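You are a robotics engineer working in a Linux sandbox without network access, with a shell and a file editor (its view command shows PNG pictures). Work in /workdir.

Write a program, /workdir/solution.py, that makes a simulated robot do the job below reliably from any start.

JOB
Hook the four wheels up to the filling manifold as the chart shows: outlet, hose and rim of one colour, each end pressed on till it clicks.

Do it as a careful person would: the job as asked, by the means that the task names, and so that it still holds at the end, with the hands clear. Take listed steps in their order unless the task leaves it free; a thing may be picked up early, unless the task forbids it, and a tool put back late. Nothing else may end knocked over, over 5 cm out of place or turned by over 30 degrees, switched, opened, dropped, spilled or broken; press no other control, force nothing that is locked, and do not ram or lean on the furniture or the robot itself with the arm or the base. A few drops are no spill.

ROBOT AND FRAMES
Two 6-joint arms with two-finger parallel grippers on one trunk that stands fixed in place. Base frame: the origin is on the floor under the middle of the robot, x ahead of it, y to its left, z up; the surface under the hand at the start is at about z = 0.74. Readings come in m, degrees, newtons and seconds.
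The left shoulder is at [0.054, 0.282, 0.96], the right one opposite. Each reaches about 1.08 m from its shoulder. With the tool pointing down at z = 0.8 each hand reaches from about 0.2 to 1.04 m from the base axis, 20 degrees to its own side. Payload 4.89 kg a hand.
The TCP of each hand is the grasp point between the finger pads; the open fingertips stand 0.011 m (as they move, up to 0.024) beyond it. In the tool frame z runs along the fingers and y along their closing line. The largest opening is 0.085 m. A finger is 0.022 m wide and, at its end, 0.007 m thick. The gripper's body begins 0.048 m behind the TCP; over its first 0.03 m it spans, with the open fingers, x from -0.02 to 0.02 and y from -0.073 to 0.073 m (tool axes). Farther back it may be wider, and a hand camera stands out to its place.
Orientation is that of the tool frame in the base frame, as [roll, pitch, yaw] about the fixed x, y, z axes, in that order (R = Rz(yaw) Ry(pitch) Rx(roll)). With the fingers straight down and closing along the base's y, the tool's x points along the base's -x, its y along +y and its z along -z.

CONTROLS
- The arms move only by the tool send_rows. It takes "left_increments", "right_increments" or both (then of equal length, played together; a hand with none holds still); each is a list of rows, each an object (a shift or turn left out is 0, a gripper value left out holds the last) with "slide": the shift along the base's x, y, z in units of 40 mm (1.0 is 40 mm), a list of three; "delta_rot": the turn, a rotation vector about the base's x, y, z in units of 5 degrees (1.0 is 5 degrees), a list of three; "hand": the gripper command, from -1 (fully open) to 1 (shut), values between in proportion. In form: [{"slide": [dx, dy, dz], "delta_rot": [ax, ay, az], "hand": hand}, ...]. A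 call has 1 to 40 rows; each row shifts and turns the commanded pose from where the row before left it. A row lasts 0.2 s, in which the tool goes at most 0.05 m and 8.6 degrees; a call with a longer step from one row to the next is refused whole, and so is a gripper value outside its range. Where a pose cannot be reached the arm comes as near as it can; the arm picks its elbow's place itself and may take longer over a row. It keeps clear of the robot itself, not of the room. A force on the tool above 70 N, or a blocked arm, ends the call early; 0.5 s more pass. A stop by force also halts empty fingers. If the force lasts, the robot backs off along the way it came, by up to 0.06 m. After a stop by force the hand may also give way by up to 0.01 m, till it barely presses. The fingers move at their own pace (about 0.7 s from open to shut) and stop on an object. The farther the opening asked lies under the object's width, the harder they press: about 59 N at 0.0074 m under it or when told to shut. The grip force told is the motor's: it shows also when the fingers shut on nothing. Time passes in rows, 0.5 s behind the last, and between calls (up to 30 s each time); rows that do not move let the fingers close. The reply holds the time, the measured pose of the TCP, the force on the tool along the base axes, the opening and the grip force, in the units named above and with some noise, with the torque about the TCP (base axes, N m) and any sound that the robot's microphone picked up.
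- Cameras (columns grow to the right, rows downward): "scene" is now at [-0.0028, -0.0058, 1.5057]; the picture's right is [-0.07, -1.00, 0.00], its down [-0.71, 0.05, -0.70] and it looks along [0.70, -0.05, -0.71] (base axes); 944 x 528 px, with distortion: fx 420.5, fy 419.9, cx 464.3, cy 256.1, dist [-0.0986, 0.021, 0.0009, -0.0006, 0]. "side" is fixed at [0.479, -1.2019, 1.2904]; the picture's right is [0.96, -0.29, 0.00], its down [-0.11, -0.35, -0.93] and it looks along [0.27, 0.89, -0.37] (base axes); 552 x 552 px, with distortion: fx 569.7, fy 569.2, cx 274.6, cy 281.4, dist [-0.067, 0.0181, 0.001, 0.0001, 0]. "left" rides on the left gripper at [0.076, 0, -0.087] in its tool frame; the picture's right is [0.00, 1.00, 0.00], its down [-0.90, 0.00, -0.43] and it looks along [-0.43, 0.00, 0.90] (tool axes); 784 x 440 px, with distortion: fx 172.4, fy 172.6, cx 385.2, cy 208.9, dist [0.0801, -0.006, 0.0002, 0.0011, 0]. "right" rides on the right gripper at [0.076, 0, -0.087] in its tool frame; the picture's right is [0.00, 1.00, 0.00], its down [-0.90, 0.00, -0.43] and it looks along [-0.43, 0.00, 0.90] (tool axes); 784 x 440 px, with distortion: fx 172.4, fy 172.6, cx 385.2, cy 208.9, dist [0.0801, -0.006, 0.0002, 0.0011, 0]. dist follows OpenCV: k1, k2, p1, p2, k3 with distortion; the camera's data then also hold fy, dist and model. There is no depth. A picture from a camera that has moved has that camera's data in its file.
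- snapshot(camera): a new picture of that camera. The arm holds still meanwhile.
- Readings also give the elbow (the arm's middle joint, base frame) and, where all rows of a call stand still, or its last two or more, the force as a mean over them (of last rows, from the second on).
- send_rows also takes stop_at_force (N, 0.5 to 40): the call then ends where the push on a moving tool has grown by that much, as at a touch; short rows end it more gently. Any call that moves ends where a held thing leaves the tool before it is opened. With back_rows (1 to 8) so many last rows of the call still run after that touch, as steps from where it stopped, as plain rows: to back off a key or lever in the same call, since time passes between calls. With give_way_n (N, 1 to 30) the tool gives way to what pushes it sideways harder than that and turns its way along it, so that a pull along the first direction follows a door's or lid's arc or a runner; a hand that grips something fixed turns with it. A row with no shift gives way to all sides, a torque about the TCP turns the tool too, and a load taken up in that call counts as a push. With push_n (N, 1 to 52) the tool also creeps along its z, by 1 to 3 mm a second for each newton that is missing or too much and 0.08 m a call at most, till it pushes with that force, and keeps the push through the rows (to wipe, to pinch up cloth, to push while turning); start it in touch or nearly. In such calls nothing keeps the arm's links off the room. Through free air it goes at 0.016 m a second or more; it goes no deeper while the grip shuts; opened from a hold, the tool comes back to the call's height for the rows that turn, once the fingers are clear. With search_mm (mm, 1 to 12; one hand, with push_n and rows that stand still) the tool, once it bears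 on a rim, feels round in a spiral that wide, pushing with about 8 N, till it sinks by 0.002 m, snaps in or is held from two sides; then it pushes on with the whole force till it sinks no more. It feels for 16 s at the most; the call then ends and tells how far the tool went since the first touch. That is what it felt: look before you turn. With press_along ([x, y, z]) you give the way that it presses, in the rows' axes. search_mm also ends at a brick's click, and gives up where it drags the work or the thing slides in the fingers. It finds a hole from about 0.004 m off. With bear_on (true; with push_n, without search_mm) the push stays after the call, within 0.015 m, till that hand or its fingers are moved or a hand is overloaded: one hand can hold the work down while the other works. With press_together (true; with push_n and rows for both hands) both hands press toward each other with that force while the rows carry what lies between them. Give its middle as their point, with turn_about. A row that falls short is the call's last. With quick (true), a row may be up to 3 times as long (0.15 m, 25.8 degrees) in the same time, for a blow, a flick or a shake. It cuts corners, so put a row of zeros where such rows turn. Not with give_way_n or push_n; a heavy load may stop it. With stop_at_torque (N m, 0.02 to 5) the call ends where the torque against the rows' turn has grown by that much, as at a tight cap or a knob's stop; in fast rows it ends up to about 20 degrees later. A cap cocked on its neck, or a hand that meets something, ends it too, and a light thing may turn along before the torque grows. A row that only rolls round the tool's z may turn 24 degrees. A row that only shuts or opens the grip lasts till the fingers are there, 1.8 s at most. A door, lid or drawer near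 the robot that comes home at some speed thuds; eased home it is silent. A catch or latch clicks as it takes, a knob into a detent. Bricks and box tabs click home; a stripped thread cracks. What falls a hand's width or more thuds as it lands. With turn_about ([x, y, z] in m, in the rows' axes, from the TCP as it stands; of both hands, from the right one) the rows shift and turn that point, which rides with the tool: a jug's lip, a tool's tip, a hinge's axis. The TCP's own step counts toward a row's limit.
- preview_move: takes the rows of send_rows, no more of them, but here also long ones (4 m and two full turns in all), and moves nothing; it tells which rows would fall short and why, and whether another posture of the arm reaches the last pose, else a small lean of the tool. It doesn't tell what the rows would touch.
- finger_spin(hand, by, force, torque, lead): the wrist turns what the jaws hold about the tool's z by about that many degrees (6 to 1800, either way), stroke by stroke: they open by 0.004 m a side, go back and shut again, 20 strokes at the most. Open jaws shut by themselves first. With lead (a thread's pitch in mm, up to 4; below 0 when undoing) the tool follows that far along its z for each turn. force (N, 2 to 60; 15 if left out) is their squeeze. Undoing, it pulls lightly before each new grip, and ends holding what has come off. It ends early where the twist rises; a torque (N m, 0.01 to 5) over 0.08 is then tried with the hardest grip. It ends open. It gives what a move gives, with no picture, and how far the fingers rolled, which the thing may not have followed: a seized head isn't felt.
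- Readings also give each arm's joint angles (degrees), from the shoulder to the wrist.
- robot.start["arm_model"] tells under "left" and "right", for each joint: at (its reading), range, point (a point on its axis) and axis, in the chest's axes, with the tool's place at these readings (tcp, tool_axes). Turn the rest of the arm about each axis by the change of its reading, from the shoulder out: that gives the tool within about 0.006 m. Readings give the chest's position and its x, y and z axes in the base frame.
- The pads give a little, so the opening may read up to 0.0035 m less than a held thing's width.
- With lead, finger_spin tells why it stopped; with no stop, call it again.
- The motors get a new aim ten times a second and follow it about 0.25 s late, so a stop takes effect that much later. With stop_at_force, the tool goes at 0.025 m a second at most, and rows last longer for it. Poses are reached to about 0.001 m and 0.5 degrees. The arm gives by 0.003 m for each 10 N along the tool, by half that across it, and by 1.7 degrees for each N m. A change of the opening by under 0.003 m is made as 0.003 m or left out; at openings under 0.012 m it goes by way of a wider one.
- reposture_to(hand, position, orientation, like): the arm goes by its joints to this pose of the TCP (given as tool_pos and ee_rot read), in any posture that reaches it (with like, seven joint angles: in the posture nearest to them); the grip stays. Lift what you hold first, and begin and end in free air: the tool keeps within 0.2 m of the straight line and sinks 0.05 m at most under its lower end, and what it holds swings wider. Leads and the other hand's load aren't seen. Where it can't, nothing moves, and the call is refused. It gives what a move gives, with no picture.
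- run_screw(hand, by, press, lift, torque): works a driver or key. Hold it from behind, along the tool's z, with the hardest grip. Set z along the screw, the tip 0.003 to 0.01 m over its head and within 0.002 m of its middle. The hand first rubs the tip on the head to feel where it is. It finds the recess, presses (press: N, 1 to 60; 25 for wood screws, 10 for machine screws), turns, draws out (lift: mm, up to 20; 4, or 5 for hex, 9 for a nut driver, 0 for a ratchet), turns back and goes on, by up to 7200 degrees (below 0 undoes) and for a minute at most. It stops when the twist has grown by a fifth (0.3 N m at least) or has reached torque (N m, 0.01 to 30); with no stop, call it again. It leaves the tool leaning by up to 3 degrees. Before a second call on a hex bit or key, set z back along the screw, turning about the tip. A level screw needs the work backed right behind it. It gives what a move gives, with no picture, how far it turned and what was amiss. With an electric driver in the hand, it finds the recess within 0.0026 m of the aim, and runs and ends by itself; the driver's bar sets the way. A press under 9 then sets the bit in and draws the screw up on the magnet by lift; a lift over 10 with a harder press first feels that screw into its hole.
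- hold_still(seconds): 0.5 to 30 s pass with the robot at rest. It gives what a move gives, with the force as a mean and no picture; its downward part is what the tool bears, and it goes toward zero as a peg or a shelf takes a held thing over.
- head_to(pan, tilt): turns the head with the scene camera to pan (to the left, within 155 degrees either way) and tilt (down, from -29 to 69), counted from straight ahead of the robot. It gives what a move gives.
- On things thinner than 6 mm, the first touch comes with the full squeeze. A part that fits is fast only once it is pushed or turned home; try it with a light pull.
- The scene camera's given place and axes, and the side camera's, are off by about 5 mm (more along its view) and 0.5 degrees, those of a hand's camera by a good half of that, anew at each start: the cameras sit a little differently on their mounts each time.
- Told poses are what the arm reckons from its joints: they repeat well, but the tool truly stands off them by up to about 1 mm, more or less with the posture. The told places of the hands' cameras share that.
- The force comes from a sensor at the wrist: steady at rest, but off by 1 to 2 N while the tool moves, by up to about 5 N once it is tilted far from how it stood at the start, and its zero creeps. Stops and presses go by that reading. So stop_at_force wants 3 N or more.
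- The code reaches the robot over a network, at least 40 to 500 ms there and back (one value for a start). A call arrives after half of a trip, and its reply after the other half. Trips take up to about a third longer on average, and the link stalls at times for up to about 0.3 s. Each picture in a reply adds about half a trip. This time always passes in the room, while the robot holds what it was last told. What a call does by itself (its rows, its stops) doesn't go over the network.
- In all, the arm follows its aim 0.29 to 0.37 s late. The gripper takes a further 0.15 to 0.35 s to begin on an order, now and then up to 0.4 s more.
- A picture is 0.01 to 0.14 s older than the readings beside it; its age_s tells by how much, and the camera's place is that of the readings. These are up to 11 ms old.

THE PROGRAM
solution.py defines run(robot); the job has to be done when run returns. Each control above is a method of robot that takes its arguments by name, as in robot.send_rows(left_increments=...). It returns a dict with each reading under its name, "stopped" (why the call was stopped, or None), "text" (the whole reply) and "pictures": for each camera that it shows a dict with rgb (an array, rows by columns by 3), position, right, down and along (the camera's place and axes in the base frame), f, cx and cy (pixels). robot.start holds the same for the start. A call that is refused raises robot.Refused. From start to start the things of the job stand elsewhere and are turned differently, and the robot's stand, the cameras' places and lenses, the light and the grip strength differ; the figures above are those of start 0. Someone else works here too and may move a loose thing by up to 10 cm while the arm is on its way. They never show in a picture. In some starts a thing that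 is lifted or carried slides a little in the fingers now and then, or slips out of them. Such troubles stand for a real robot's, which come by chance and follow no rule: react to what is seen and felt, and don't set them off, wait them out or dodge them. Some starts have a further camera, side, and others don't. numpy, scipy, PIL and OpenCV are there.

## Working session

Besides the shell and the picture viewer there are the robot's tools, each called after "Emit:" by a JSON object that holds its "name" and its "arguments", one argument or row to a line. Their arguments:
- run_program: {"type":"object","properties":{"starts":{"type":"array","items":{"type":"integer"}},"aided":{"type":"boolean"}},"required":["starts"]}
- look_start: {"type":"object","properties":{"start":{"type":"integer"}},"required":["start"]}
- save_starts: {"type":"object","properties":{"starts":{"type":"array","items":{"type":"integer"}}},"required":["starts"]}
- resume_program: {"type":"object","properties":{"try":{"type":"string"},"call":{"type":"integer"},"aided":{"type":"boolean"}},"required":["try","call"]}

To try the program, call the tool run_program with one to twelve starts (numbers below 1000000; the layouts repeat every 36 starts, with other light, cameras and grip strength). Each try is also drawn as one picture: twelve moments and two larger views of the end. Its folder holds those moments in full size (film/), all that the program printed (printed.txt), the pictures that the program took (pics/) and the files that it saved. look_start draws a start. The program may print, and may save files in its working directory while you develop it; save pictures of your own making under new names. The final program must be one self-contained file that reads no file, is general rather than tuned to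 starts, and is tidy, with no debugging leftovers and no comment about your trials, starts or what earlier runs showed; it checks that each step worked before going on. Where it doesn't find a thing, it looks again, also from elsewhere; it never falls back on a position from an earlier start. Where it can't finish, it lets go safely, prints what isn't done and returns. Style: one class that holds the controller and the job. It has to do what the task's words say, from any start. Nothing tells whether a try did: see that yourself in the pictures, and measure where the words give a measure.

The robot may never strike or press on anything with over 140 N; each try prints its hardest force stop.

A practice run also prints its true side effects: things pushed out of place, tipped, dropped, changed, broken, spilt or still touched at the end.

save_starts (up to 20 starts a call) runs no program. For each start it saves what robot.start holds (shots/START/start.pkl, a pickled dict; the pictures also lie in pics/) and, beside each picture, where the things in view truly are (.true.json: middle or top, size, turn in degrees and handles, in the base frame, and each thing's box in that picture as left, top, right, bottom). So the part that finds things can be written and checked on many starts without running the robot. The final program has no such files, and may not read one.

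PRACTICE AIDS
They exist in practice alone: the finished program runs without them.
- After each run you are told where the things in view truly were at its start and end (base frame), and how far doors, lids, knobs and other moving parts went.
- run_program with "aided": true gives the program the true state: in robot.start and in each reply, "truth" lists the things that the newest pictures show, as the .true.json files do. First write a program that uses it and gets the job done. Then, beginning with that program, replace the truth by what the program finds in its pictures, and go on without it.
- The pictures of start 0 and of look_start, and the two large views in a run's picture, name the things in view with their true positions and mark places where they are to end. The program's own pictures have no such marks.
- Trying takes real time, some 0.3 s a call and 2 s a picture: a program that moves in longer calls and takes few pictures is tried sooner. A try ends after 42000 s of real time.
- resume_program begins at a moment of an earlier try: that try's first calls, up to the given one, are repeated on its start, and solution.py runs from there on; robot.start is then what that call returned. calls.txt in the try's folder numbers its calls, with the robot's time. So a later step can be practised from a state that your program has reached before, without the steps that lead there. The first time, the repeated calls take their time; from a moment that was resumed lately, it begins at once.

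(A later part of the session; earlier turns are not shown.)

```bash
cd /workdir && cat build.sh && cat src/a_head.py src/f_job.py
```

```text
#!/bin/sh
cd /workdir
if [ "$1" = final ]; then cat src/*.py > solution.py; else cat src/*.py tmp/dev_tail.py tmp/dev_job.py > solution.py; [ -n "$1" ] && echo "$1" >> solution.py; fi
python -c "exec(open('solution.py').read())"
"""Hooks four wheels up to a filling manifold: outlet, hose and rim of one colour.

The hand cameras find the outlets, the valves and the hose ends by fitting their known shapes to
pictures from several places. Each end is taken with the tool leaning against its axis, stood
upright over its socket and pressed on until it is heard to snap.
"""
from collections import Counter
from functools import lru_cache
from itertools import permutations, product
from types import SimpleNamespace as Record

import cv2
import numpy as np
from scipy.ndimage import gaussian_filter1d, map_coordinates
from scipy.optimize import least_squares
from scipy.sparse.csgraph import connected_components, dijkstra, minimum_spanning_tree
from scipy.spatial import cKDTree
from scipy.spatial.transform import Rotation

UP = np.array([0.0, 0.0, 1.0])
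DOWN = -UP
SIDE = {"left": 1, "right": -1}

# Paint: hue in degrees, hue tolerance as a slope, chroma of the pure paint.
PAINT = {"red": (1, 0.25, 0.60), "yellow": (47, 0.22, 0.62), "green": (138, 0.25, 0.50), "blue": (222, 0.11, 0.54)}
USUAL_GREY = 0.6

# Sizes of the work, in metres.
TABLE = 0.74
TYRE_RADIUS, TYRE_TOP = 0.081, TABLE + 0.046
RIM_RADIUS, RIM_TOP = 0.060, TABLE + 0.042
VALVE_OFFSET, VALVE_TOP = 0.034, TABLE + 0.078
STEM_LENGTH = 0.056
OUTLET_PITCH, OUTLET_TOP = 0.05, TABLE + 0.068
GRIP_WIDTH, FERRULE_WIDTH, HOSE_WIDTH = 0.018, 0.0104, 0.007

# Hose ends, along their axis from the middle of the coloured grip: parts as (from, to, radius,
# material), the tip, the shoulder between grip and ferrule, and the grip's height once it is seated.
FITTING = {
    "plug": Record(tip=0.0355, shoulder=-0.0125, seated=OUTLET_TOP + 0.0205, parts=[
        (-0.032, -0.023, 0.0038, "paint"), (-0.023, -0.0125, 0.0052, "steel"), (-0.0125, 0.0125, 0.0092, "paint"),
        (0.0125, 0.0205, 0.0083, "steel"), (0.0205, 0.0355, 0.0036, "steel")]),
    "chuck": Record(tip=0.0225, shoulder=-0.0105, seated=VALVE_TOP + 0.013, parts=[
        (-0.03, -0.021, 0.0038, "paint"), (-0.021, -0.0105, 0.0052, "steel"), (-0.0105, 0.0105, 0.0092, "paint"),
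        (0.0105, 0.022, 0.0085, "brass")]),
}
# How deep a tip lies once it is inside its socket: at a touch, at a light push (from, to) and at a firm one.
ENTRY = {"plug": Record(touch=0.003, light=(0.0022, 0.0116), firm=0.005),
         "chuck": Record(touch=0.0016, light=(0.0004, 0.0068), firm=0.0018)}
ENDS = list(product(PAINT, FITTING))
INNER_HOSE, OUTER_HOSE = 0.30, 0.44

CARRY = TABLE + 0.165
GOOD_FIT = 0.45
APPROACH = 0.055
OPEN, LET_GO = 0.085, 0.032
ROW_SHIFT, ROW_TURN = 0.035, 8.0

# The head start that a hose gets when the next task is chosen.
BEGUN, IN_THE_WAY = -42, -25

# The hand camera as built, in the tool frame: its place and its right, down and along axes.
CAMERA_PLACE = np.array([0.0757, 0.0, -0.0862])
CAMERA_AXES = np.array([[0, 1, 0], [-0.9027, 0, -0.4303], [-0.4303, 0, 0.9027]])

# Straight edges of the open gripper's outline on its +y side, in the tool frame.
GRIPPER_EDGES = np.array([
    [[0.00778, 0.04354, 0.01196], [0.0081, 0.04946, 0.01183]],
    [[-0.00638, 0.04298, 0.01178], [0.00586, 0.04308, 0.01202]],
    [[-0.01325, 0.04381, -0.0227], [-0.01355, 0.04411, 0.00785]],
    [[0.0181, 0.02117, -0.05858], [0.01787, 0.03015, -0.0481]],
    [[0.00801, 0.00914, -0.04697], [0.00794, 0.01521, -0.04693]],
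    [[0.00486, 0.00182, -0.04693], [0.00758, 0.00732, -0.04695]],
    [[0.00838, 0.05089, 0.01009], [0.00842, 0.0509, 0.00493]],
])


# ---------------------------------------------------------------- geometry

def unit(v):
    v = np.asarray(v, float)
    return v / max(np.linalg.norm(v), 1e-12)


def level(azimuth):
    """The horizontal unit vector at an azimuth in degrees."""
    return np.array([np.cos(np.radians(azimuth)), np.sin(np.radians(azimuth)), 0.0])


def azimuth_of(v):
    return np.degrees(np.arctan2(v[1], v[0]))


def wrap(angle):
    return (angle + 180) % 360 - 180


def turn(axis, degrees):
    return Rotation.from_rotvec(unit(axis) * np.radians(degrees)).as_matrix()


def frame(z, toward_x):
    """The rotation with this z axis whose x axis lies as near as it can to toward_x."""
    z = unit(z)
    x = unit(toward_x - z * (z @ toward_x))
    return np.column_stack([x, np.cross(z, x), z])


def across(axis):
    """Two unit vectors square to the axis; the first is the one that points most upward."""
    return frame(axis, UP if abs(axis[2]) < 0.999 else level(0)).T[:2]


def at_height(point, z):
    return np.array([point[0], point[1], z])


CIRCLE = np.column_stack([np.cos(np.arange(16) * np.pi / 8), np.sin(np.arange(16) * np.pi / 8)])
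DIRECTIONS = np.array([np.sqrt(1 - z * z) * level(137.508 * i) + z * UP for i, z in enumerate(np.linspace(-1, 1, 500))])


def cone(origin, axis, start, end, radius, end_radius=None):
    """Points on both end circles of a round part."""
    ring = 1.013 * CIRCLE @ across(axis)
    return np.vstack([origin + axis * start + ring * radius, origin + axis * end + ring * (end_radius or radius)])


def finger_reach(opening):
    """How far the fingertips stand beyond the TCP."""
    return 0.024 - 0.013 * (max(opening - 0.01, 0) / 0.075) ** 2


def gripper_blocks(opening):
    """The gripper as blocks in the tool frame, each (z, x from, x to, y from, y to) at both its ends."""
    w, tip = opening / 2, finger_reach(opening)
    knee = -0.068 - 0.6 * (0.024 - tip)
    finger = [
        [(tip, -0.011, 0.011, w, w + 0.007), (tip - 0.0375, -0.011, 0.011, w, w + 0.007)],
        [(tip - 0.007, -0.009, 0.009, w + 0.005, w + 0.012), (tip - 0.042, -0.011, 0.011, w + 0.005, w + 0.015)],
        [(tip - 0.041, -0.014, 0.014, w, w + 0.032), (knee, -0.014, 0.014, 0.03, 0.069 + 0.05 * w)],
        [(tip - 0.043, -0.0195, 0.0195, w, w + 0.014), (-0.062, -0.0195, 0.0195, 0.007, 0.03)],
        [(knee, -0.014, 0.014, 0.03, 0.069), (-0.095, -0.014, 0.014, 0.03, 0.045 + 0.5 * w)],
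    ]
    mirrored = [[(z, x0, x1, -y1, -y0) for z, x0, x1, y0, y1 in block] for block in finger]
    return finger + mirrored + [
        [(-0.048, -0.014, 0.014, -0.022, 0.022), (-0.092, -0.022, 0.022, -0.04, 0.04)],
        [(-0.092, -0.036, 0.036, -0.036, 0.036), (-0.16, -0.036, 0.036, -0.036, 0.036)],
        [(-0.08, -0.061, -0.035, -0.019, 0.019), (-0.126, -0.061, -0.035, -0.019, 0.019)],
        [(-0.08, 0.068, 0.092, -0.021, 0.021), (-0.12, 0.04, 0.102, -0.021, 0.021)],
    ]


def block_points(block, spacing):
    """A grid of points through a block."""
    ends = np.array(block)
    counts = [int(size / spacing) + 2 for size in
              (np.ptp(ends[:, 0]), np.max(ends[:, 2] - ends[:, 1]), np.max(ends[:, 4] - ends[:, 3]))]
    s, u, v = (g.ravel() for g in np.meshgrid(*(np.linspace(0, 1, n) for n in counts)))
    z, x0, x1, y0, y1 = (ends[0] + s[:, None] * (ends[1] - ends[0])).T
    return np.column_stack([x0 + u * (x1 - x0), y0 + v * (y1 - y0), z])


# ---------------------------------------------------------------- the job

class WheelHookUp:
    """Drives the robot through the job: look over the table, put one hose end on, look again."""

    STATIONS = [((0.55, 0.22), 25), ((0.69, 0.14), 15), ((0.82, 0.22), -5), ((0.74, 0.45), 5)]
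    FURTHER_STATIONS = [((0.82, 0.4), -10), ((0.77, 0.13), 0), ((0.62, 0.36), 25)]
    RESTING, PARKING = ((0.68, 0.22), 15), ((0.52, 0.66), 0)
    MOST_STEPS = 30

    # The tries at a socket: the degrees by which the end is taken to be tipped in the hand, and the mm to feel round.
    TRIES = {"plug": [(0, 3), (7, 3), (0, 5), (-6, 3), (12, 3)], "chuck": [(0, 5), (7, 5), (-7, 5)]}

    def __init__(self, robot):
        self.robot = robot
        self.reading = robot.start
        self.mounts = {}
        self.told_places = {}
        for hand in SIDE:
            picture = robot.start["pictures"][hand]
            self.told_places[hand] = (picture["position"] - self.pose(hand)[0]) @ tool_rotation(picture)
        self.scene = Record(manifold=None, wheels={}, sockets={}, on=set(), hoses={}, ends={})
        self.pressed = {}
        self.snaps = 0
        self.setbacks = Counter()
        self.random = np.random.default_rng(0)

    # ---- moving and feeling

    def pose(self, hand):
        return (np.array(self.reading[hand + "_tool_pos"]),
                Rotation.from_euler("xyz", self.reading[hand + "_ee_rot"], degrees=True).as_matrix())

    def height(self, hand):
        return self.reading[hand + "_tool_pos"][2]

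    def width(self, hand):
        return self.reading[hand + "_gripper_width"]

    def force(self, hand):
        return np.array(self.reading.get(hand + "_mean force", self.reading[hand + "_force"]))

    def force_at_rest(self, hand):
        self.send({hand: [{}] * 3})
        return self.force(hand)

    def send(self, rows, **options):
        """Plays rows, given by hand, and tells whether they ran to their end."""
        count = max(map(len, rows.values()))
        padded = {hand + "_increments": own + [{}] * (count - len(own)) for hand, own in rows.items()}
        for first in range(0, count, 40):
            part = {name: own[first:first + 40] for name, own in padded.items()}
            self.reading = self.robot.send_rows(**part, **options)
            self.snaps += "snap" in self.reading["text"]
            if self.reading["stopped"]:
                return False
        return True

    def rows_to(self, hand, poses, step=ROW_SHIFT, opening=None):
        rows = rows_through(path_through(hand, [self.pose(hand), *poses], step)) + [{}]
        if opening is not None:
            rows[0]["hand"] = grip_value(opening)
        return rows

    def go(self, hand, *poses, step=ROW_SHIFT, opening=None, **options):
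        return self.send({hand: self.rows_to(hand, poses, step, opening)}, **options)

    def shift(self, hand, offset):
        """Moves the hand's aim by a small offset, whatever it presses on."""
        count = 1 + int(np.linalg.norm(offset) / 0.005)
        return self.send({hand: [{"slide": (offset / count / 0.04).tolist()}] * count + [{}] * 3})

    def grip(self, hand, opening):
        self.send({hand: [{"hand": grip_value(opening)}]})

    def holds(self, plan):
        expected = HOSE_WIDTH - 0.001 if plan.fit.kind == "hose" else GRIP_WIDTH + 0.001
        return abs(self.width(plan.hand) - expected) < 0.0028

    def travel_height(self):
        """A height for the hands that is clear of the arches of the hoses."""
        finished = [colour for colour in PAINT if all((colour, kind) in self.pressed for kind in FITTING)]
        return TABLE + 0.28 + 0.08 * any(hose_length(self.scene, colour) == OUTER_HOSE for colour in finished)

    def aloft(self, hand, pose):
        return within_reach(hand, (at_height(pose[0], max(self.travel_height(), pose[0][2])), pose[1]))

    def station(self, hand, place, lean):
        """The pose at travelling height over a place, mirrored for the right hand."""
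        return self.aloft(hand, (np.array([place[0], place[1] * SIDE[hand], 0]), leaning(0, lean)))

    def go_both(self, place, lean):
        self.send({hand: self.rows_to(hand, [self.station(hand, place, lean)], opening=OPEN) for hand in SIDE})

    def withdraw(self, hand):
        """Lifts the empty hand out of the work, slipping aside if a hose catches it, and takes it to its own side."""
        for limit, azimuth in product((5, 10), (180, 90 * SIDE[hand], -90 * SIDE[hand], 0)):
            if self.go(hand, self.aloft(hand, self.pose(hand)), stop_at_force=limit):
                break
            self.go(hand, moved(self.pose(hand), 0.03 * DOWN + 0.07 * level(azimuth)), stop_at_force=limit)
        self.go(hand, self.station(hand, *self.RESTING))

    # ---- looking

    def picture(self, hand):
        return self.robot.snapshot(camera=hand)["pictures"][hand]

    def look(self, hand):
        return make_view(self.picture(hand), self.mounts[hand], self.told_places[hand], self.width(hand))

    def look_round(self, stations):
        """The views of both hands from some stations, which shift a little once something has gone amiss."""
        pictures = {hand: [] for hand in SIDE}
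        for place, lean in stations:
            aside = self.random.uniform((-0.05, -0.01), (0.01, 0.05)) if any(self.setbacks.values()) else 0
            self.go_both(np.array(place) + aside, lean)
            for hand in SIDE:
                pictures[hand].append(self.picture(hand))
        self.mounts = self.mounts or {hand: camera_mount(pictures[hand]) for hand in SIDE}
        return [make_view(picture, self.mounts[hand], self.told_places[hand], OPEN)
                for hand in SIDE for picture in pictures[hand]]

    def survey(self):
        """Looks over the table, from further places if anything is missing, and tells whether the sockets are known."""
        views = []
        for stations in (self.STATIONS, self.FURTHER_STATIONS):
            views += self.look_round(stations)
            all_sockets = self.find_sockets(views)
            if self.scene.manifold and self.find_hoses(views) and all_sockets:
                break
        self.go_both(*self.PARKING)
        return self.scene.manifold is not None

    def find_sockets(self, views):
        """Notes the wheels, valves and outlets, and tells whether they all show. A hidden valve goes with its wheel."""
        scene, count = self.scene, 0
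        for colour in PAINT:
            wheel = find_wheel(views, colour)
            valve = None if wheel is None else find_valve(views, colour, wheel)
            count += valve is not None
            if valve is None and wheel is not None and colour in scene.wheels:
                valve = scene.sockets[colour, "chuck"] + wheel - scene.wheels[colour]
            if valve is not None:
                scene.wheels[colour], scene.sockets[colour, "chuck"] = wheel, valve
        if len(scene.wheels) == len(PAINT) and not scene.manifold:
            scene.manifold = find_manifold(views, scene.wheels)
        if scene.manifold:
            scene.sockets.update({(colour, "plug"): top for colour, top in scene.manifold.outlets.items()})
        return count == len(PAINT)

    def find_hoses(self, views):
        """Traces the hoses and tells whether every end shows: on where it was pressed on, and loose otherwise."""
        scene = self.scene
        scene.on, scene.ends = {end for end in self.pressed if not is_bare(views, scene, *end)}, {}
        for colour in sorted(PAINT, key=lambda colour: colour == "yellow"):
            points, thickness = trace_hose(views, scene, colour)
            scene.hoses[colour] = thinned(points)
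            for fit in find_fittings(views, scene, colour, points, thickness):
                scene.ends[colour, fit.kind] = fit
        for end, fit in scene.ends.items():
            if np.linalg.norm(fit.middle - seated_middle(scene, *end)) > 0.02:
                self.pressed.pop(end, None)
        return scene.on == set(self.pressed) and len(scene.on) + len(scene.ends) == len(ENDS)

    # ---- handling a hose

    def take(self, plan):
        """Grips a hose end or a piece of hose and gives its pose in the tool, or None with the hand open again."""
        hand, fit, grasp = plan.hand, plan.fit, plan.grasp
        before = moved(grasp.pose, -APPROACH * grasp.inward)
        self.go(hand, self.aloft(hand, self.pose(hand)), self.aloft(hand, before), opening=grasp.opening)
        if not self.go(hand, before, stop_at_force=6):
            return None
        if self.go(hand, moved(grasp.pose, -0.022 * grasp.inward), stop_at_force=6):
            near = fit if fit.kind == "hose" else refit(self.look(hand), self.scene, fit)
            if near and np.linalg.norm(near.middle - fit.middle) < 0.009:
                offset = near.middle - fit.middle
                aim = moved(grasp.pose, (offset - grasp.inward * (offset @ grasp.inward)) * (1, 1, 0))
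                self.go(hand, moved(aim, -0.02 * grasp.inward), aim, step=0.004, stop_at_force=7)
                if np.linalg.norm(self.pose(hand)[0] - aim[0]) < 0.003:
                    self.grip(hand, 0.002 * (fit.kind == "hose"))
                    if self.holds(plan):
                        held = in_tool(self.pose(hand), near)
                        held.middle[1], held.axis = 0, unit(held.axis * (1, 0, 1))
                        return held
                    self.grip(hand, grasp.opening)
        self.go(hand, before, step=0.015)
        return None

    def lead(self, plan, poses, step):
        """Takes what is held through some poses and tells whether it got there.

        The force sensor drifts as the wrist turns, so a stop counts as a snag only if it comes again after a step back.
        """
        path, stop = path_through(plan.hand, [self.pose(plan.hand), *poses], step), -np.inf
        start = 0
        while not self.go(plan.hand, *path[start + 1:], step=step, stop_at_force=5) and self.holds(plan):
            last_stop, stop = stop, start + nearest(path[start:], self.pose(plan.hand))
            if stop <= last_stop + 1:
                return False
            start = max(stop - 2, 0)
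            self.go(plan.hand, path[start], step=step)
        return self.holds(plan)

    def carry(self, plan, *way_out):
        """Lifts what is held and brings it near its place."""
        return self.lead(plan, [*way_out, *plan.lift], ROW_SHIFT) and self.lead(plan, plan.carry, 0.018)

    def set_down(self, hand, pose):
        """Lowers what is held to a pose, or until it touches, and lets go of it."""
        self.go(hand, pose, stop_at_force=4)
        self.grip(hand, LET_GO)
        self.go(hand, moved(self.pose(hand), 0.04 * UP), step=0.01)

    def retrace(self, plan):
        """Takes what is held back along the way it came, as far as the first place where it can be laid down."""
        hand, grasp = plan.hand, plan.grasp
        way = path_through(hand, [lifted_off(grasp)] + plan.lift + plan.carry, 0.03)
        back = way[:max(nearest(way, self.pose(hand)), 1)][::-1]
        rests = [rest_below(self.scene, plan, pose) for pose in back[:-1]] + [moved(grasp.pose, 0.003 * UP)]
        first = [rest is None for rest in rests].index(False)
        self.go(hand, *back[:first + 1], stop_at_force=9)
        self.set_down(hand, rests[first])

    def give_back(self, plan, held):
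        """Lays a hose whose end did not go on out on the table again, or only opens the hand if the end is lost."""
        hand, scene, pose = plan.hand, self.scene, self.pose(plan.hand)
        if not self.holds(plan):
            self.grip(hand, LET_GO)
            return
        piece = Record(colour=plan.fit.colour, kind=plan.fit.kind, middle=placed(pose, held.middle), beyond=0.012)
        grasp = Record(pose=pose, held=held, slant=plan.grasp.slant, cost=0)
        back = cheapest(scene, laying_plans(scene, hand, piece, grasp, layings_of(scene, piece, plan.landing)))
        if back and self.carry(back):
            self.set_down(hand, back.goal)
        else:
            self.retrace(plan)

    def line_up(self, plan, held):
        """Looks at the held end and its socket from just over it. Gives the end's pose in the tool, or None."""
        hand, scene, colour, kind = plan.hand, self.scene, plan.fit.colour, plan.fit.kind
        azimuth, views = plan.seating.azimuth, []
        for aside in ((0.025, -0.025) if kind == "chuck" else (0,)):
            place = at_height(scene.sockets[colour, kind] + aside * level(azimuth + 90), CARRY - 0.01)
            self.go(hand, holding(held, place, azimuth), step=0.012, stop_at_force=7)
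            if not self.holds(plan):
                return None
            views.append(self.look(hand))
        if kind == "chuck" and not self.sight_valve(views, colour, level(azimuth)):
            return None
        return held_pose(views[-1], plan.fit, held)

    def sight_valve(self, views, colour, ahead):
        """Corrects a valve's place by close views, which tell little of its distance. False if its wheel has moved."""
        scene, wheel = self.scene, find_wheel(views, colour)
        valve = None if wheel is None else find_valve(views, colour, wheel)
        if valve is None:
            return wheel is not None and np.linalg.norm(wheel - scene.wheels[colour]) < 0.015
        offset = valve - scene.sockets[colour, "chuck"]
        scene.sockets[colour, "chuck"] = valve - ahead * np.clip(offset @ ahead, -0.005, 0.005)
        if np.linalg.norm(offset) > 0.015:
            scene.wheels[colour] = wheel
            return False
        return True

    def press_on(self, plan, held, search):
        """Sets the held end into its socket and presses. Tells whether it went in; if not, it is lifted off again."""
        hand, end, entry = plan.hand, (plan.fit.colour, plan.fit.kind), ENTRY[plan.fit.kind]
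        position, rotation = holding(held, seated_middle(self.scene, *end), plan.seating.azimuth)
        tip = held.middle + FITTING[plan.fit.kind].tip * held.axis
        mouth = (self.scene.sockets[end] - rotation @ tip)[2]
        if not (self.go(hand, (at_height(position, mouth + 0.03), rotation), step=0.012)
                and self.go(hand, (at_height(position, mouth + 0.004), rotation), stop_at_force=5)):
            return False
        press = Record(hand=hand, free=self.force_at_rest(hand), snaps=self.snaps, seat=position[2])
        self.go(hand, (position + 0.002 * UP, rotation), step=0.002, stop_at_force=8)
        if mouth - self.height(hand) < entry.touch:
            self.send({hand: [{}] * 5}, push_n=10, search_mm=search, press_along=DOWN.tolist())
            upright = placed(self.pose(hand), tip) - rotation @ tip, rotation
            self.send({hand: self.rows_to(hand, [upright]) + [{}] * 2})
        inside = self.enters(press, mouth, entry) or self.snaps > press.snaps
        if inside:
            self.press_down(press, 48)
            self.pressed[end] = Record(azimuth=plan.seating.azimuth, snapped=self.snaps > press.snaps)
        self.ease_off(press)
        if not inside:
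            self.go(hand, (at_height(self.pose(hand)[0], mouth + 0.03), rotation), step=0.003, stop_at_force=5)
        return inside

    def enters(self, press, mouth, entry):
        """Pushes lightly, then firmly, and tells whether the end is in its socket, not on its mouth or beside it."""
        hand, start = press.hand, self.pose(press.hand)[0]
        self.press_down(press, 8)
        depth, drift = mouth - self.height(hand), np.linalg.norm((self.pose(hand)[0] - start)[:2])
        return (entry.light[0] < depth < entry.light[1] - drift / 2
                and self.press_down(press, 18) > 18 and mouth - self.height(hand) > entry.firm)

    def press_down(self, press, limit):
        """Presses ever harder, with no force sideways, until firmly past a snap, to a limit, or past the seat.

        The press holds the force on the free tool and the snaps heard before it. Gives the last push.
        """
        for _ in range(25):
            load = self.force(press.hand) - press.free
            enough = min(limit, 24) if self.snaps > press.snaps else limit
            if load[2] > enough or self.height(press.hand) < press.seat - 0.003:
                break
            self.shift(press.hand, 0.003 * DOWN + 0.0002 * load * (1, 1, 0))
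        return load[2]

    def ease_off(self, press):
        for _ in range(6):
            load = self.force(press.hand) - press.free
            if np.linalg.norm(load) < 3:
                break
            self.shift(press.hand, load * (0.0002, 0.0002, 0.0005))

    def leave(self, plan):
        """Lets go of a seated end and backs out from under its hose."""
        hand, back = plan.hand, -level(plan.seating.azimuth)
        self.grip(hand, LET_GO)
        pose = self.pose(hand)
        self.go(hand, moved(pose, 0.04 * back + 0.015 * UP), moved(pose, 0.07 * back + 0.08 * UP), stop_at_force=8)

    # ---- the job

    def luck(self, task):
        """A source of random extra costs, so that a task that went amiss is tried in another way."""
        return lambda: self.random.uniform(0, min(self.setbacks[task], 3))

    def next_plan(self):
        """What to do next: reseat an end that is stuck, or else the task with the best rank and the cheapest plan."""
        scene = self.scene
        for end in self.missing():
            plan = (end in scene.on and self.setbacks[end] < 6
                    and reseat_plan(scene, *end, self.pressed[end].azimuth, self.luck(end)))
            if plan:
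                return plan
        best = Record(rank=np.inf, plan=None)
        for rank, task in sorted((rank + self.setbacks[task] * (2 + self.setbacks[task]), task)
                                 for task, rank in ranked_tasks(scene).items()):
            if rank < best.rank:
                plan = (press_plan(scene, scene.ends[task], self.luck(task)) if task in scene.ends
                        else shift_plan(scene, task[0], self.luck(task)))
                if plan and rank + plan.cost < best.rank:
                    best = Record(rank=rank + plan.cost, plan=plan)
        return best.plan

    def lay_anew(self, plan):
        """Takes a hose by a piece and lays it out straight. As no end is put on by that, it tells False."""
        if self.take(plan):
            if self.carry(plan, lifted_off(plan.grasp)):
                self.set_down(plan.hand, plan.goal)
            elif self.holds(plan):
                self.retrace(plan)
        return False

    def put_on(self, plan):
        """Takes a hose end and presses it on. Tells whether it went into its socket.

        The camera cannot see how an end is tipped between the pads, so the tries after a miss allow for that.
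        """
        held = self.take(plan)
        if not held:
            return False
        if not self.carry(plan, lifted_off(plan.grasp)):
            if self.holds(plan):
                self.retrace(plan)
            return False
        for pivot, search in self.TRIES[plan.fit.kind]:
            seen = self.line_up(plan, held)
            if not seen:
                break
            held = seen
            if self.press_on(plan, pivoted(held, pivot), search):
                self.leave(plan)
                return True
        self.give_back(plan, held)
        return False

    def take_ferrule(self, plan):
        """Closes the pads on a standing end's ferrule, going higher or lower if they meet its grip or its hose."""
        for _ in range(3):
            self.grip(plan.hand, 0.002)
            too_wide = self.width(plan.hand) - FERRULE_WIDTH
            if abs(too_wide) < 0.0025:
                return True
            self.grip(plan.hand, LET_GO)
            self.shift(plan.hand, 0.003 * np.sign(too_wide) * UP)
        return False

    def reseat(self, plan):
        """Grips an end that is stuck short of its snap by its ferrule and presses harder. Tells whether it snapped."""
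        hand, end, seated = plan.hand, (plan.fit.colour, plan.fit.kind), plan.seating.way[0]
        pose, state = moved(seated, 0.005 * UP), self.pressed[end]
        before = moved(pose, 0.01 * UP - APPROACH * level(plan.seating.azimuth))
        state.azimuth = plan.seating.azimuth
        self.go(hand, self.aloft(hand, before), opening=plan.opening)
        if self.go(hand, before, pose, stop_at_force=6):
            press = Record(hand=hand, free=self.force_at_rest(hand), snaps=self.snaps, seat=seated[0][2])
            if self.take_ferrule(plan):
                self.press_down(press, 58)
                self.ease_off(press)
                state.snapped = self.snaps > press.snaps
            elif self.setbacks[end]:
                del self.pressed[end]
                self.scene.on.remove(end)
            self.leave(plan)
        return state.snapped

    def step(self, plan):
        """Carries a plan out and takes the hand away empty."""
        hand, task = plan.hand, (plan.fit.colour, plan.fit.kind)
        action = self.reseat if task in self.scene.on else self.put_on if task in ENDS else self.lay_anew
        try:
            self.setbacks[task] += not action(plan)
        except self.robot.Refused as refusal:
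            print("A move was refused:", refusal)
            self.setbacks[task] += 1
            if 0.004 < self.width(hand) < LET_GO - 0.01:
                self.set_down(hand, (at_height(self.pose(hand)[0], TABLE + 0.04), self.pose(hand)[1]))
        if self.width(hand) < LET_GO - 0.01:
            self.grip(hand, LET_GO)
        self.withdraw(hand)

    def missing(self):
        return [end for end in ENDS if end not in self.scene.on or not self.pressed[end].snapped]

    def work(self):
        """Looks and acts by turns until every end is on, or until nothing more can be found to do."""
        for steps_left in range(self.MOST_STEPS, -1, -1):
            found = self.survey()
            if not self.missing():
                return
            plan = found and steps_left and self.next_plan()
            self.setbacks["survey"] = 0 if plan else self.setbacks["survey"] + 1
            if plan:
                self.step(plan)
            elif self.setbacks["survey"] > 5:
                break
        print("Not done: these hose ends are not clicked on: " + ", ".join(" ".join(end) for end in self.missing()))


def run(robot):
    WheelHookUp(robot).work()
```

Emit:
{"name": "run_program", "arguments": {
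  "starts": [134,138,139,146,147,150,156,157,159,168,43,45]
}}

```text
start 134: the program ran to its end; ended at 1552 s after 446 calls; force stops 0; side effects: none; picture: runs/036_start134/film.png
truly, at the start (base frame, m): red filling hose middle [0.674, -0.016, 0.744]; red hose plug middle [0.652, 0.232, 0.749], turned -179.0 degrees; red valve chuck middle [0.71, -0.256, 0.749], turned -175.0 degrees; green filling hose middle [0.911, -0.316, 0.746]; green hose plug middle [1.127, -0.428, 0.749], turned 55.0 degrees; green valve chuck middle [0.678, -0.294, 0.75], turned -170.0 degrees; yellow filling hose middle [0.745, 0.176, 0.745]; yellow hose plug middle [0.762, 0.354, 0.749], turned -178.0 degrees; yellow valve chuck middle [0.726, 0.006, 0.749], turned 178.0 degrees; blue filling hose middle [0.751, -0.267, 0.745]; blue hose plug middle [0.747, -0.088, 0.749], turned -176.0 degrees; blue valve chuck middle [0.748, -0.439, 0.749], turned -177.0 degrees; green-rimmed wheel middle [0.868, -0.367, 0.779], turned -90.0 degrees; red-rimmed wheel middle [0.855, 0.165, 0.779], turned -90.0 degrees
truly, at the end (base frame, m): red filling hose middle [0.849, 0.047, 0.937]; red hose plug middle [0.8, -0.025, 0.822], turned 45.0 degrees; red valve chuck middle [0.819, 0.165, 0.83], turned 110.0 degrees; green filling hose middle [0.844, -0.242, 0.939]; green hose plug middle [0.8, -0.175, 0.822], turned 80.0 degrees; green valve chuck middle [0.834, -0.368, 0.83], turned -160.0 degrees; yellow filling hose middle [0.864, -0.025, 0.915]; yellow hose plug middle [0.8, -0.075, 0.822], turned 50.0 degrees; yellow valve chuck middle [0.923, -0.013, 0.83], turned 9.0 degrees; blue filling hose middle [0.86, -0.15, 0.916]; blue hose plug middle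 [0.8, -0.125, 0.822], turned 135.0 degrees; blue valve chuck middle [0.916, -0.197, 0.83], turned 135.0 degrees

start 138: the program ran to its end; ended at 1505 s after 451 calls; force stops 0; side effects: none; picture: runs/036_start138/film.png
truly, at the start (base frame, m): red filling hose middle [0.66, 0.007, 0.744]; red hose plug middle [0.684, 0.255, 0.749], turned 179.0 degrees; red valve chuck middle [0.64, -0.234, 0.749], turned 178.0 degrees; green filling hose middle [0.714, -0.118, 0.756]; green hose plug middle [0.797, 0.109, 0.789], turned 152.0 degrees; green valve chuck middle [0.695, -0.354, 0.749], turned -150.0 degrees; yellow filling hose middle [0.723, 0.268, 0.745]; yellow hose plug middle [0.703, 0.446, 0.749], turned -167.0 degrees; yellow valve chuck middle [0.737, 0.097, 0.749], turned -171.0 degrees; blue filling hose middle [0.748, -0.237, 0.745]; blue hose plug middle [0.725, -0.059, 0.749], turned -163.0 degrees; blue valve chuck middle [0.766, -0.407, 0.749], turned -168.0 degrees; red-rimmed wheel middle [0.85, 0.27, 0.779], turned -92.0 degrees
truly, at the end (base frame, m): red filling hose middle [0.816, 0.157, 0.948]; red hose plug middle [0.8, 0.075, 0.822], turned 5.0 degrees; red valve chuck middle [0.81, 0.273, 0.83], turned 81.0 degrees; green filling hose middle [0.86, -0.135, 0.929]; green hose plug middle [0.8, -0.075, 0.822], turned 45.0 degrees; green valve chuck middle [0.834, -0.265, 0.831], turned -135.0 degrees; yellow filling hose middle [0.844, 0.074, 0.917]; yellow hose plug middle [0.8, 0.025, 0.822], turned 70.0 degrees; yellow valve chuck middle [0.894, 0.089, 0.83], turned 133.0 degrees; blue filling hose middle [0.869, -0.04, 0.913]; blue hose plug middle [0.8, -0.025, 0.822], turned 1.0 degrees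; blue valve chuck middle [0.916, -0.098, 0.83], turned -134.0 degrees

start 139: the program ran to its end; ended at 1929 s after 585 calls; force stops 0; side effects: none; picture: runs/036_start139/film.png
truly, at the start (base frame, m): red filling hose middle [0.68, 0.043, 0.746]; red hose plug middle [0.676, 0.288, 0.749], turned -163.0 degrees; red valve chuck middle [0.673, -0.189, 0.749], turned -172.0 degrees; green filling hose middle [0.67, -0.113, 0.744]; green hose plug middle [0.702, 0.124, 0.749], turned -161.0 degrees; green valve chuck middle [0.63, -0.347, 0.749], turned -176.0 degrees; yellow filling hose middle [0.725, 0.192, 0.745]; yellow hose plug middle [0.707, 0.37, 0.749], turned -167.0 degrees; yellow valve chuck middle [0.739, 0.021, 0.749], turned -171.0 degrees; blue filling hose middle [0.739, -0.246, 0.745]; blue hose plug middle [0.724, -0.067, 0.749], turned -167.0 degrees; blue valve chuck middle [0.75, -0.417, 0.749], turned -170.0 degrees; green-rimmed wheel middle [0.862, -0.323, 0.779], turned -88.0 degrees
truly, at the end (base frame, m): red filling hose middle [0.779, 0.109, 0.941]; red hose plug middle [0.8, 0.025, 0.822], turned -26.0 degrees; red valve chuck middle [0.82, 0.216, 0.83], turned 90.0 degrees; green filling hose middle [0.8, -0.221, 0.951]; green hose plug middle [0.8, -0.125, 0.822], turned -144.0 degrees; green valve chuck middle [0.826, -0.323, 0.83], turned -70.0 degrees; yellow filling hose middle [0.85, 0.03, 0.915]; yellow hose plug middle [0.8, -0.025, 0.822], turned 99.0 degrees; yellow valve chuck middle [0.916, 0.049, 0.83], turned 66.0 degrees; blue filling hose middle [0.855, -0.083, 0.912]; blue hose plug middle [0.8, -0.075, 0.822], turned -136.0 degrees; blue valve chuck middle [0.91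, -0.137, 0.831], turned 100.0 degrees

start 146: the program ran to its end; ended at 1176 s after 409 calls; force stops 0; side effects: none; picture: runs/036_start146/film.png
truly, at the start (base frame, m): red filling hose middle [0.655, 0.009, 0.745]; red hose plug middle [0.632, 0.254, 0.749], turned -166.0 degrees; red valve chuck middle [0.636, -0.216, 0.75], turned -106.0 degrees; green filling hose middle [0.665, -0.071, 0.748]; green hose plug middle [0.624, 0.169, 0.749], turned -66.0 degrees; green valve chuck middle [0.681, -0.31, 0.749], turned -159.0 degrees; yellow filling hose middle [0.705, 0.205, 0.745]; yellow hose plug middle [0.687, 0.383, 0.749], turned -167.0 degrees; yellow valve chuck middle [0.719, 0.034, 0.749], turned -171.0 degrees; blue filling hose middle [0.739, -0.243, 0.745]; blue hose plug middle [0.731, -0.064, 0.749], turned -169.0 degrees; blue valve chuck middle [0.743, -0.414, 0.749], turned -173.0 degrees; red-rimmed wheel middle [0.832, 0.215, 0.779], turned -90.0 degrees; green-rimmed wheel middle [0.855, -0.315, 0.779], turned -90.0 degrees
truly, at the end (base frame, m): red filling hose middle [0.806, 0.11, 0.949]; red hose plug middle [0.8, 0.025, 0.822], turned -61.0 degrees; red valve chuck middle [0.798, 0.215, 0.83], turned -180.0 degrees; green filling hose middle [0.814, -0.21, 0.95]; green hose plug middle [0.8, -0.125, 0.822], turned -10.0 degrees; green valve chuck middle [0.82, -0.315, 0.83], turned -100.0 degrees; yellow filling hose middle [0.851, -0.002, 0.918]; yellow hose plug middle [0.8, -0.025, 0.822], turned 33.0 degrees; yellow valve chuck middle [0.891, 0.048, 0.831], turned 81.0 degrees; blue filling hose middle [0.848, -0.115, 0.92]; blue hose plug middle [0.8, -0.075, 0.822], turned -100.0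 degrees; blue valve chuck middle [0.897, -0.147, 0.83], turned -67.0 degrees

start 147: the program ran to its end; ended at 1436 s after 416 calls; force stops 0; side effects: none; picture: runs/036_start147/film.png
truly, at the start (base frame, m): red filling hose middle [0.715, 0.186, 0.744]; red hose plug middle [0.743, 0.433, 0.749], turned -179.0 degrees; red valve chuck middle [0.693, -0.055, 0.749], turned -178.0 degrees; green filling hose middle [0.759, -0.024, 0.762]; green hose plug middle [0.929, 0.085, 0.756], turned 98.0 degrees; green valve chuck middle [0.707, -0.241, 0.749], turned -20.0 degrees; yellow filling hose middle [0.792, 0.345, 0.745]; yellow hose plug middle [0.808, 0.523, 0.749], turned -178.0 degrees; yellow valve chuck middle [0.773, 0.175, 0.749], turned 178.0 degrees; blue filling hose middle [0.79, -0.171, 0.745]; blue hose plug middle [0.761, 0.006, 0.749], turned -162.0 degrees; blue valve chuck middle [0.814, -0.341, 0.749], turned -166.0 degrees; green-rimmed wheel middle [0.902, -0.176, 0.779], turned -88.0 degrees; red-rimmed wheel middle [0.904, 0.375, 0.779], turned -91.0 degrees
truly, at the end (base frame, m): red filling hose middle [0.883, 0.253, 0.943]; red hose plug middle [0.85, 0.175, 0.822], turned 1.0 degrees; red valve chuck middle [0.87, 0.376, 0.83], turned 81.0 degrees; green filling hose middle [0.862, -0.075, 0.948]; green hose plug middle [0.85, 0.025, 0.822], turned 126.0 degrees; green valve chuck middle [0.868, -0.178, 0.83], turned -125.0 degrees; yellow filling hose middle [0.889, 0.143, 0.914]; yellow hose plug middle [0.85, 0.125, 0.822], turned -110.0 degrees; yellow valve chuck middle [0.951, 0.188, 0.831], turned 55.0 degrees; blue filling hose middle [0.909, 0.035, 0.919]; blue hose plug middle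 [0.85, 0.075, 0.822], turned -100.0 degrees; blue valve chuck middle [0.966, 0.002, 0.83], turned -88.0 degrees

start 150: the program ran to its end; ended at 1263 s after 388 calls; force stops 0; side effects: none; picture: runs/036_start150/film.png
truly, at the start (base frame, m): red filling hose middle [0.84, 0.032, 0.789]; red hose plug middle [0.688, 0.171, 0.749], turned -160.0 degrees; green filling hose middle [0.658, -0.173, 0.744]; green hose plug middle [0.688, 0.074, 0.749], turned -175.0 degrees; green valve chuck middle [0.632, -0.412, 0.749], turned -178.0 degrees; yellow filling hose middle [0.731, 0.162, 0.745]; yellow hose plug middle [0.738, 0.341, 0.749], turned -178.0 degrees; yellow valve chuck middle [0.719, -0.009, 0.749], turned 176.0 degrees; blue filling hose middle [0.736, -0.284, 0.745]; blue hose plug middle [0.719, -0.106, 0.749], turned -166.0 degrees; blue valve chuck middle [0.75, -0.455, 0.749], turned -169.0 degrees; green-rimmed wheel middle [0.835, -0.325, 0.779], turned -89.0 degrees; red-rimmed wheel middle [0.846, 0.227, 0.779], turned -90.0 degrees; blue-rimmed wheel middle [0.95, -0.148, 0.779], turned -90.0 degrees
truly, at the end (base frame, m): red filling hose middle [0.812, 0.127, 0.945]; red hose plug middle [0.8, 0.025, 0.822], turned 141.0 degrees; red valve chuck middle [0.798, 0.225, 0.83], turned -20.0 degrees; green filling hose middle [0.798, -0.223, 0.949]; green hose plug middle [0.8, -0.125, 0.822], turned 0.0 degrees; green valve chuck middle [0.788, -0.331, 0.83], turned -90.0 degrees; yellow filling hose middle [0.839, 0.023, 0.916]; yellow hose plug middle [0.8, -0.025, 0.822], turned 109.0 degrees; yellow valve chuck middle [0.903, 0.043, 0.83], turned 45.0 degrees; blue filling hose middle [0.863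, -0.099, 0.917]; blue hose plug middle [0.8, -0.075, 0.822], turned -85.0 degrees; blue valve chuck middle [0.916, -0.148, 0.83], turned -80.0 degrees

start 156: the program ran to its end; ended at 1690 s after 574 calls; force stops 0; side effects: fh red hose plug on the floor; fh red hose chuck on the floor; picture: runs/036_start156/film.png
truly, at the start (base frame, m): red filling hose middle [0.806, -0.327, 0.764]; red hose plug middle [0.656, -0.202, 0.755], turned 24.0 degrees; red valve chuck middle [0.877, -0.226, 0.798], turned -153.0 degrees; green filling hose middle [0.676, -0.044, 0.744]; green hose plug middle [0.692, 0.205, 0.749], turned 173.0 degrees; green valve chuck middle [0.648, -0.284, 0.749], turned 138.0 degrees; yellow filling hose middle [0.723, 0.272, 0.745]; yellow hose plug middle [0.707, 0.45, 0.749], turned -168.0 degrees; yellow valve chuck middle [0.734, 0.101, 0.749], turned -172.0 degrees; blue filling hose middle [0.724, -0.157, 0.745]; blue hose plug middle [0.728, 0.022, 0.749], turned -173.0 degrees; blue valve chuck middle [0.717, -0.329, 0.749], turned -179.0 degrees; green-rimmed wheel middle [0.837, -0.268, 0.779], turned -90.0 degrees; red-rimmed wheel middle [0.845, 0.272, 0.779], turned -90.0 degrees
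truly, at the end (base frame, m): red filling hose middle [0.648, 0.03, 0.008]; red hose plug middle [0.534, -0.065, 0.009], turned -25.0 degrees; red valve chuck middle [0.605, -0.069, 0.009], turned -70.0 degrees; green filling hose middle [0.804, -0.161, 0.951]; green hose plug middle [0.8, -0.075, 0.822], turned -11.0 degrees; green valve chuck middle [0.802, -0.266, 0.831], turned -80.0 degrees; yellow filling hose middle [0.86, 0.079, 0.914]; yellow hose plug middle [0.8, 0.025, 0.822], turned 69.0 degrees; yellow valve chuck middle [0.928, 0.094, 0.83], turned 69.0 degrees; blue filling hose middle [0.864, -0.031, 0.91]; blue hose plug middle [0.8, -0.025, 0.822], turned 60.0 degrees; blue valve chuck middle [0.904, -0.097, 0.83], turned -119.0 degrees
Not done: these hose ends are not clicked on: red plug, red chuck

start 157: the program ran to its end; ended at 1103 s after 358 calls; force stops 0; side effects: none; picture: runs/036_start157/film.png
truly, at the start (base frame, m): red filling hose middle [0.678, 0.12, 0.744]; red hose plug middle [0.692, 0.369, 0.749], turned -176.0 degrees; red valve chuck middle [0.668, -0.121, 0.749], turned -179.0 degrees; green filling hose middle [0.693, -0.153, 0.744]; green hose plug middle [0.693, 0.096, 0.749], turned -173.0 degrees; green valve chuck middle [0.694, -0.394, 0.749], turned -176.0 degrees; yellow filling hose middle [0.76, 0.266, 0.745]; yellow hose plug middle [0.784, 0.443, 0.749], turned 179.0 degrees; yellow valve chuck middle [0.735, 0.097, 0.749], turned -179.0 degrees; blue filling hose middle [0.734, -0.18, 0.745]; blue hose plug middle [0.726, -0.002, 0.749], turned -169.0 degrees; blue valve chuck middle [0.737, -0.352, 0.749], turned -173.0 degrees; red-rimmed wheel middle [0.843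, 0.268, 0.78], turned -90.0 degrees; green-rimmed wheel middle [0.855, -0.265, 0.779], turned -90.0 degrees; yellow-rimmed wheel middle [0.94, 0.094, 0.779], turned -93.0 degrees
truly, at the end (base frame, m): red filling hose middle [0.832, 0.171, 0.94]; red hose plug middle [0.8, 0.075, 0.822], turned 0.0 degrees; red valve chuck middle [0.819, 0.308, 0.83], turned 81.0 degrees; green filling hose middle [0.815, -0.167, 0.95]; green hose plug middle [0.8, -0.075, 0.822], turned -11.0 degrees; green valve chuck middle [0.82, -0.265, 0.83], turned -100.0 degrees; yellow filling hose middle [0.847, 0.041, 0.914]; yellow hose plug middle [0.8, 0.025, 0.822], turned -101.0 degrees; yellow valve chuck middle [0.899, 0.095, 0.83], turned 136.0 degrees; blue filling hose middle [0.855, -0.066, 0.919]; blue hose plug middle [0.8, -0.025, 0.822], turned -110.0 degrees; blue valve chuck middle [0.914, -0.095, 0.83], turned -2.0 degrees

start 159: the program ran to its end; ended at 1173 s after 377 calls; force stops 0; side effects: none; picture: runs/036_start159/film.png
truly, at the start (base frame, m): red filling hose middle [0.664, 0.137, 0.744]; red hose plug middle [0.664, 0.386, 0.749], turned -173.0 degrees; red valve chuck middle [0.666, -0.104, 0.749], turned -176.0 degrees; green filling hose middle [0.761, -0.196, 0.744]; green hose plug middle [0.692, 0.042, 0.749], turned -152.0 degrees; green valve chuck middle [0.808, -0.433, 0.749], turned 160.0 degrees; yellow filling hose middle [0.722, 0.221, 0.745]; yellow hose plug middle [0.705, 0.399, 0.749], turned -168.0 degrees; yellow valve chuck middle [0.734, 0.05, 0.749], turned -171.0 degrees; blue filling hose middle [0.912, -0.428, 0.75]; blue hose plug middle [1.074, -0.5, 0.749], turned 59.0 degrees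; blue valve chuck middle [0.745, -0.406, 0.751], turned -92.0 degrees; green-rimmed wheel middle [0.855, -0.265, 0.779], turned -90.0 degrees; red-rimmed wheel middle [0.856, 0.273, 0.779], turned -94.0 degrees
truly, at the end (base frame, m): red filling hose middle [0.833, 0.153, 0.944]; red hose plug middle [0.8, 0.075, 0.822], turned 26.0 degrees; red valve chuck middle [0.822, 0.276, 0.83], turned 91.0 degrees; green filling hose middle [0.812, -0.168, 0.951]; green hose plug middle [0.8, -0.075, 0.822], turned -56.0 degrees; green valve chuck middle [0.818, -0.264, 0.83], turned -90.0 degrees; yellow filling hose middle [0.861, 0.078, 0.913]; yellow hose plug middle [0.8, 0.025, 0.822], turned 69.0 degrees; yellow valve chuck middle [0.928, 0.092, 0.83], turned 45.0 degrees; blue filling hose middle [0.848, -0.048, 0.913]; blue hose plug middle [0.8, -0.025, 0.822], turned 65.0 degrees; blue valve chuck middle [0.915, -0.099, 0.83], turned -43.0 degrees

start 168: the program ran to its end; ended at 1331 s after 419 calls; force stops 0; side effects: none; picture: runs/036_start168/film.png
truly, at the start (base frame, m): red filling hose middle [0.759, 0.185, 0.768]; red hose plug middle [0.675, 0.404, 0.749], turned -171.0 degrees; red valve chuck middle [0.94, 0.054, 0.791], turned 72.0 degrees; green filling hose middle [0.649, -0.134, 0.744]; green hose plug middle [0.692, 0.108, 0.749], turned 171.0 degrees; green valve chuck middle [0.645, -0.373, 0.749], turned -179.0 degrees; yellow filling hose middle [0.715, 0.203, 0.745]; yellow hose plug middle [0.705, 0.382, 0.749], turned -170.0 degrees; yellow valve chuck middle [0.72, 0.032, 0.749], turned -174.0 degrees; blue filling hose middle [0.734, -0.272, 0.745]; blue hose plug middle [0.728, -0.093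, 0.749], turned -170.0 degrees; blue valve chuck middle [0.736, -0.443, 0.749], turned -173.0 degrees; green-rimmed wheel middle [0.855, -0.265, 0.779], turned -90.0 degrees; red-rimmed wheel middle [0.855, 0.265, 0.779], turned -90.0 degrees; blue-rimmed wheel middle [0.948, -0.095, 0.779], turned -90.0 degrees
truly, at the end (base frame, m): red filling hose middle [0.803, 0.184, 0.944]; red hose plug middle [0.8, 0.075, 0.822], turned 55.0 degrees; red valve chuck middle [0.821, 0.265, 0.83], turned -135.0 degrees; green filling hose middle [0.808, -0.167, 0.951]; green hose plug middle [0.799, -0.075, 0.822], turned -9.0 degrees; green valve chuck middle [0.818, -0.264, 0.83], turned -80.0 degrees; yellow filling hose middle [0.844, 0.032, 0.915]; yellow hose plug middle [0.8, 0.025, 0.822], turned 56.0 degrees; yellow valve chuck middle [0.881, 0.086, 0.83], turned 80.0 degrees; blue filling hose middle [0.856, -0.066, 0.919]; blue hose plug middle [0.8, -0.025, 0.822], turned -70.0 degrees; blue valve chuck middle [0.914, -0.095, 0.83], turned 0.0 degrees

start 43: the program ran to its end; ended at 1630 s after 537 calls; force stops 0; side effects: none; picture: runs/036_start43/film.png
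truly, at the start (base frame, m): red filling hose middle [0.643, 0.025, 0.744]; red hose plug middle [0.641, 0.274, 0.749], turned -172.0 degrees; red valve chuck middle [0.648, -0.217, 0.749], turned -176.0 degrees; green filling hose middle [0.693, -0.144, 0.744]; green hose plug middle [0.69, 0.105, 0.749], turned -172.0 degrees; green valve chuck middle [0.697, -0.386, 0.749], turned -175.0 degrees; yellow filling hose middle [0.719, 0.199, 0.745]; yellow hose plug middle [0.716, 0.378, 0.749], turned -172.0 degrees; yellow valve chuck middle [0.719, 0.027, 0.749], turned -176.0 degrees; blue filling hose middle [0.77, -0.235, 0.745]; blue hose plug middle [0.739, -0.059, 0.749], turned -160.0 degrees; blue valve chuck middle [0.808, -0.402, 0.749], turned -165.0 degrees; red-rimmed wheel middle [0.863, 0.268, 0.779], turned -90.0 degrees; green-rimmed wheel middle [0.85, -0.27, 0.781], turned -87.0 degrees; yellow-rimmed wheel middle [0.941, 0.095, 0.779], turned -88.0 degrees
truly, at the end (base frame, m): red filling hose middle [0.829, 0.15, 0.948]; red hose plug middle [0.8, 0.075, 0.822], turned 49.0 degrees; red valve chuck middle [0.826, 0.266, 0.831], turned 73.0 degrees; green filling hose middle [0.804, -0.147, 0.952]; green hose plug middle [0.8, -0.075, 0.822], turned 45.0 degrees; green valve chuck middle [0.807, -0.233, 0.83], turned -80.0 degrees; yellow filling hose middle [0.854, 0.074, 0.918]; yellow hose plug middle [0.8, 0.025, 0.822], turned 67.0 degrees; yellow valve chuck middle [0.906, 0.095, 0.83], turned 105.0 degrees; blue filling hose middle [0.865, -0.038, 0.912]; blue hose plug middle [0.8, -0.025, 0.822], turned -24.0 degrees; blue valve chuck middle [0.913, -0.098, 0.83], turned -90.0 degrees
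truly, parts that move: flat parts box lid flap turns from 90 (shut) to 0 (open) degrees: 0 at the start, 0 to 0 on the way, 0 at the end

start 45: the program ran to its end; ended at 1270 s after 361 calls; force stops 0; side effects: none; picture: runs/036_start45/film.png
truly, at the start (base frame, m): red filling hose middle [0.659, 0.222, 0.744]; red hose plug middle [0.687, 0.469, 0.749], turned -180.0 degrees; red valve chuck middle [0.633, -0.019, 0.749], turned 177.0 degrees; green filling hose middle [0.676, -0.097, 0.744]; green hose plug middle [0.682, 0.152, 0.749], turned -174.0 degrees; green valve chuck middle [0.671, -0.338, 0.749], turned -177.0 degrees; yellow filling hose middle [0.736, 0.255, 0.745]; yellow hose plug middle [0.737, 0.433, 0.749], turned -174.0 degrees; yellow valve chuck middle [0.731, 0.083, 0.749], turned -177.0 degrees; blue filling hose middle [0.72, -0.175, 0.745]; blue hose plug middle [0.723, 0.004, 0.749], turned -172.0 degrees; blue valve chuck middle [0.713, -0.346, 0.749], turned -176.0 degrees
truly, at the end (base frame, m): red filling hose middle [0.838, 0.198, 0.944]; red hose plug middle [0.8, 0.125, 0.822], turned 0.0 degrees; red valve chuck middle [0.838, 0.32, 0.83], turned 71.0 degrees; green filling hose middle [0.815, -0.115, 0.95]; green hose plug middle [0.8, -0.025, 0.822], turned 0.0 degrees; green valve chuck middle [0.82, -0.215, 0.83], turned -90.0 degrees; yellow filling hose middle [0.853, 0.092, 0.912]; yellow hose plug middle [0.8, 0.075, 0.822], turned -101.0 degrees; yellow valve chuck middle [0.913, 0.15, 0.83], turned 49.0 degrees; blue filling hose middle [0.856, -0.017, 0.919]; blue hose plug middle [0.8, 0.025, 0.822], turned -121.0 degrees; blue valve chuck middle [0.916, -0.048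, 0.83], turned -68.0 degrees
```

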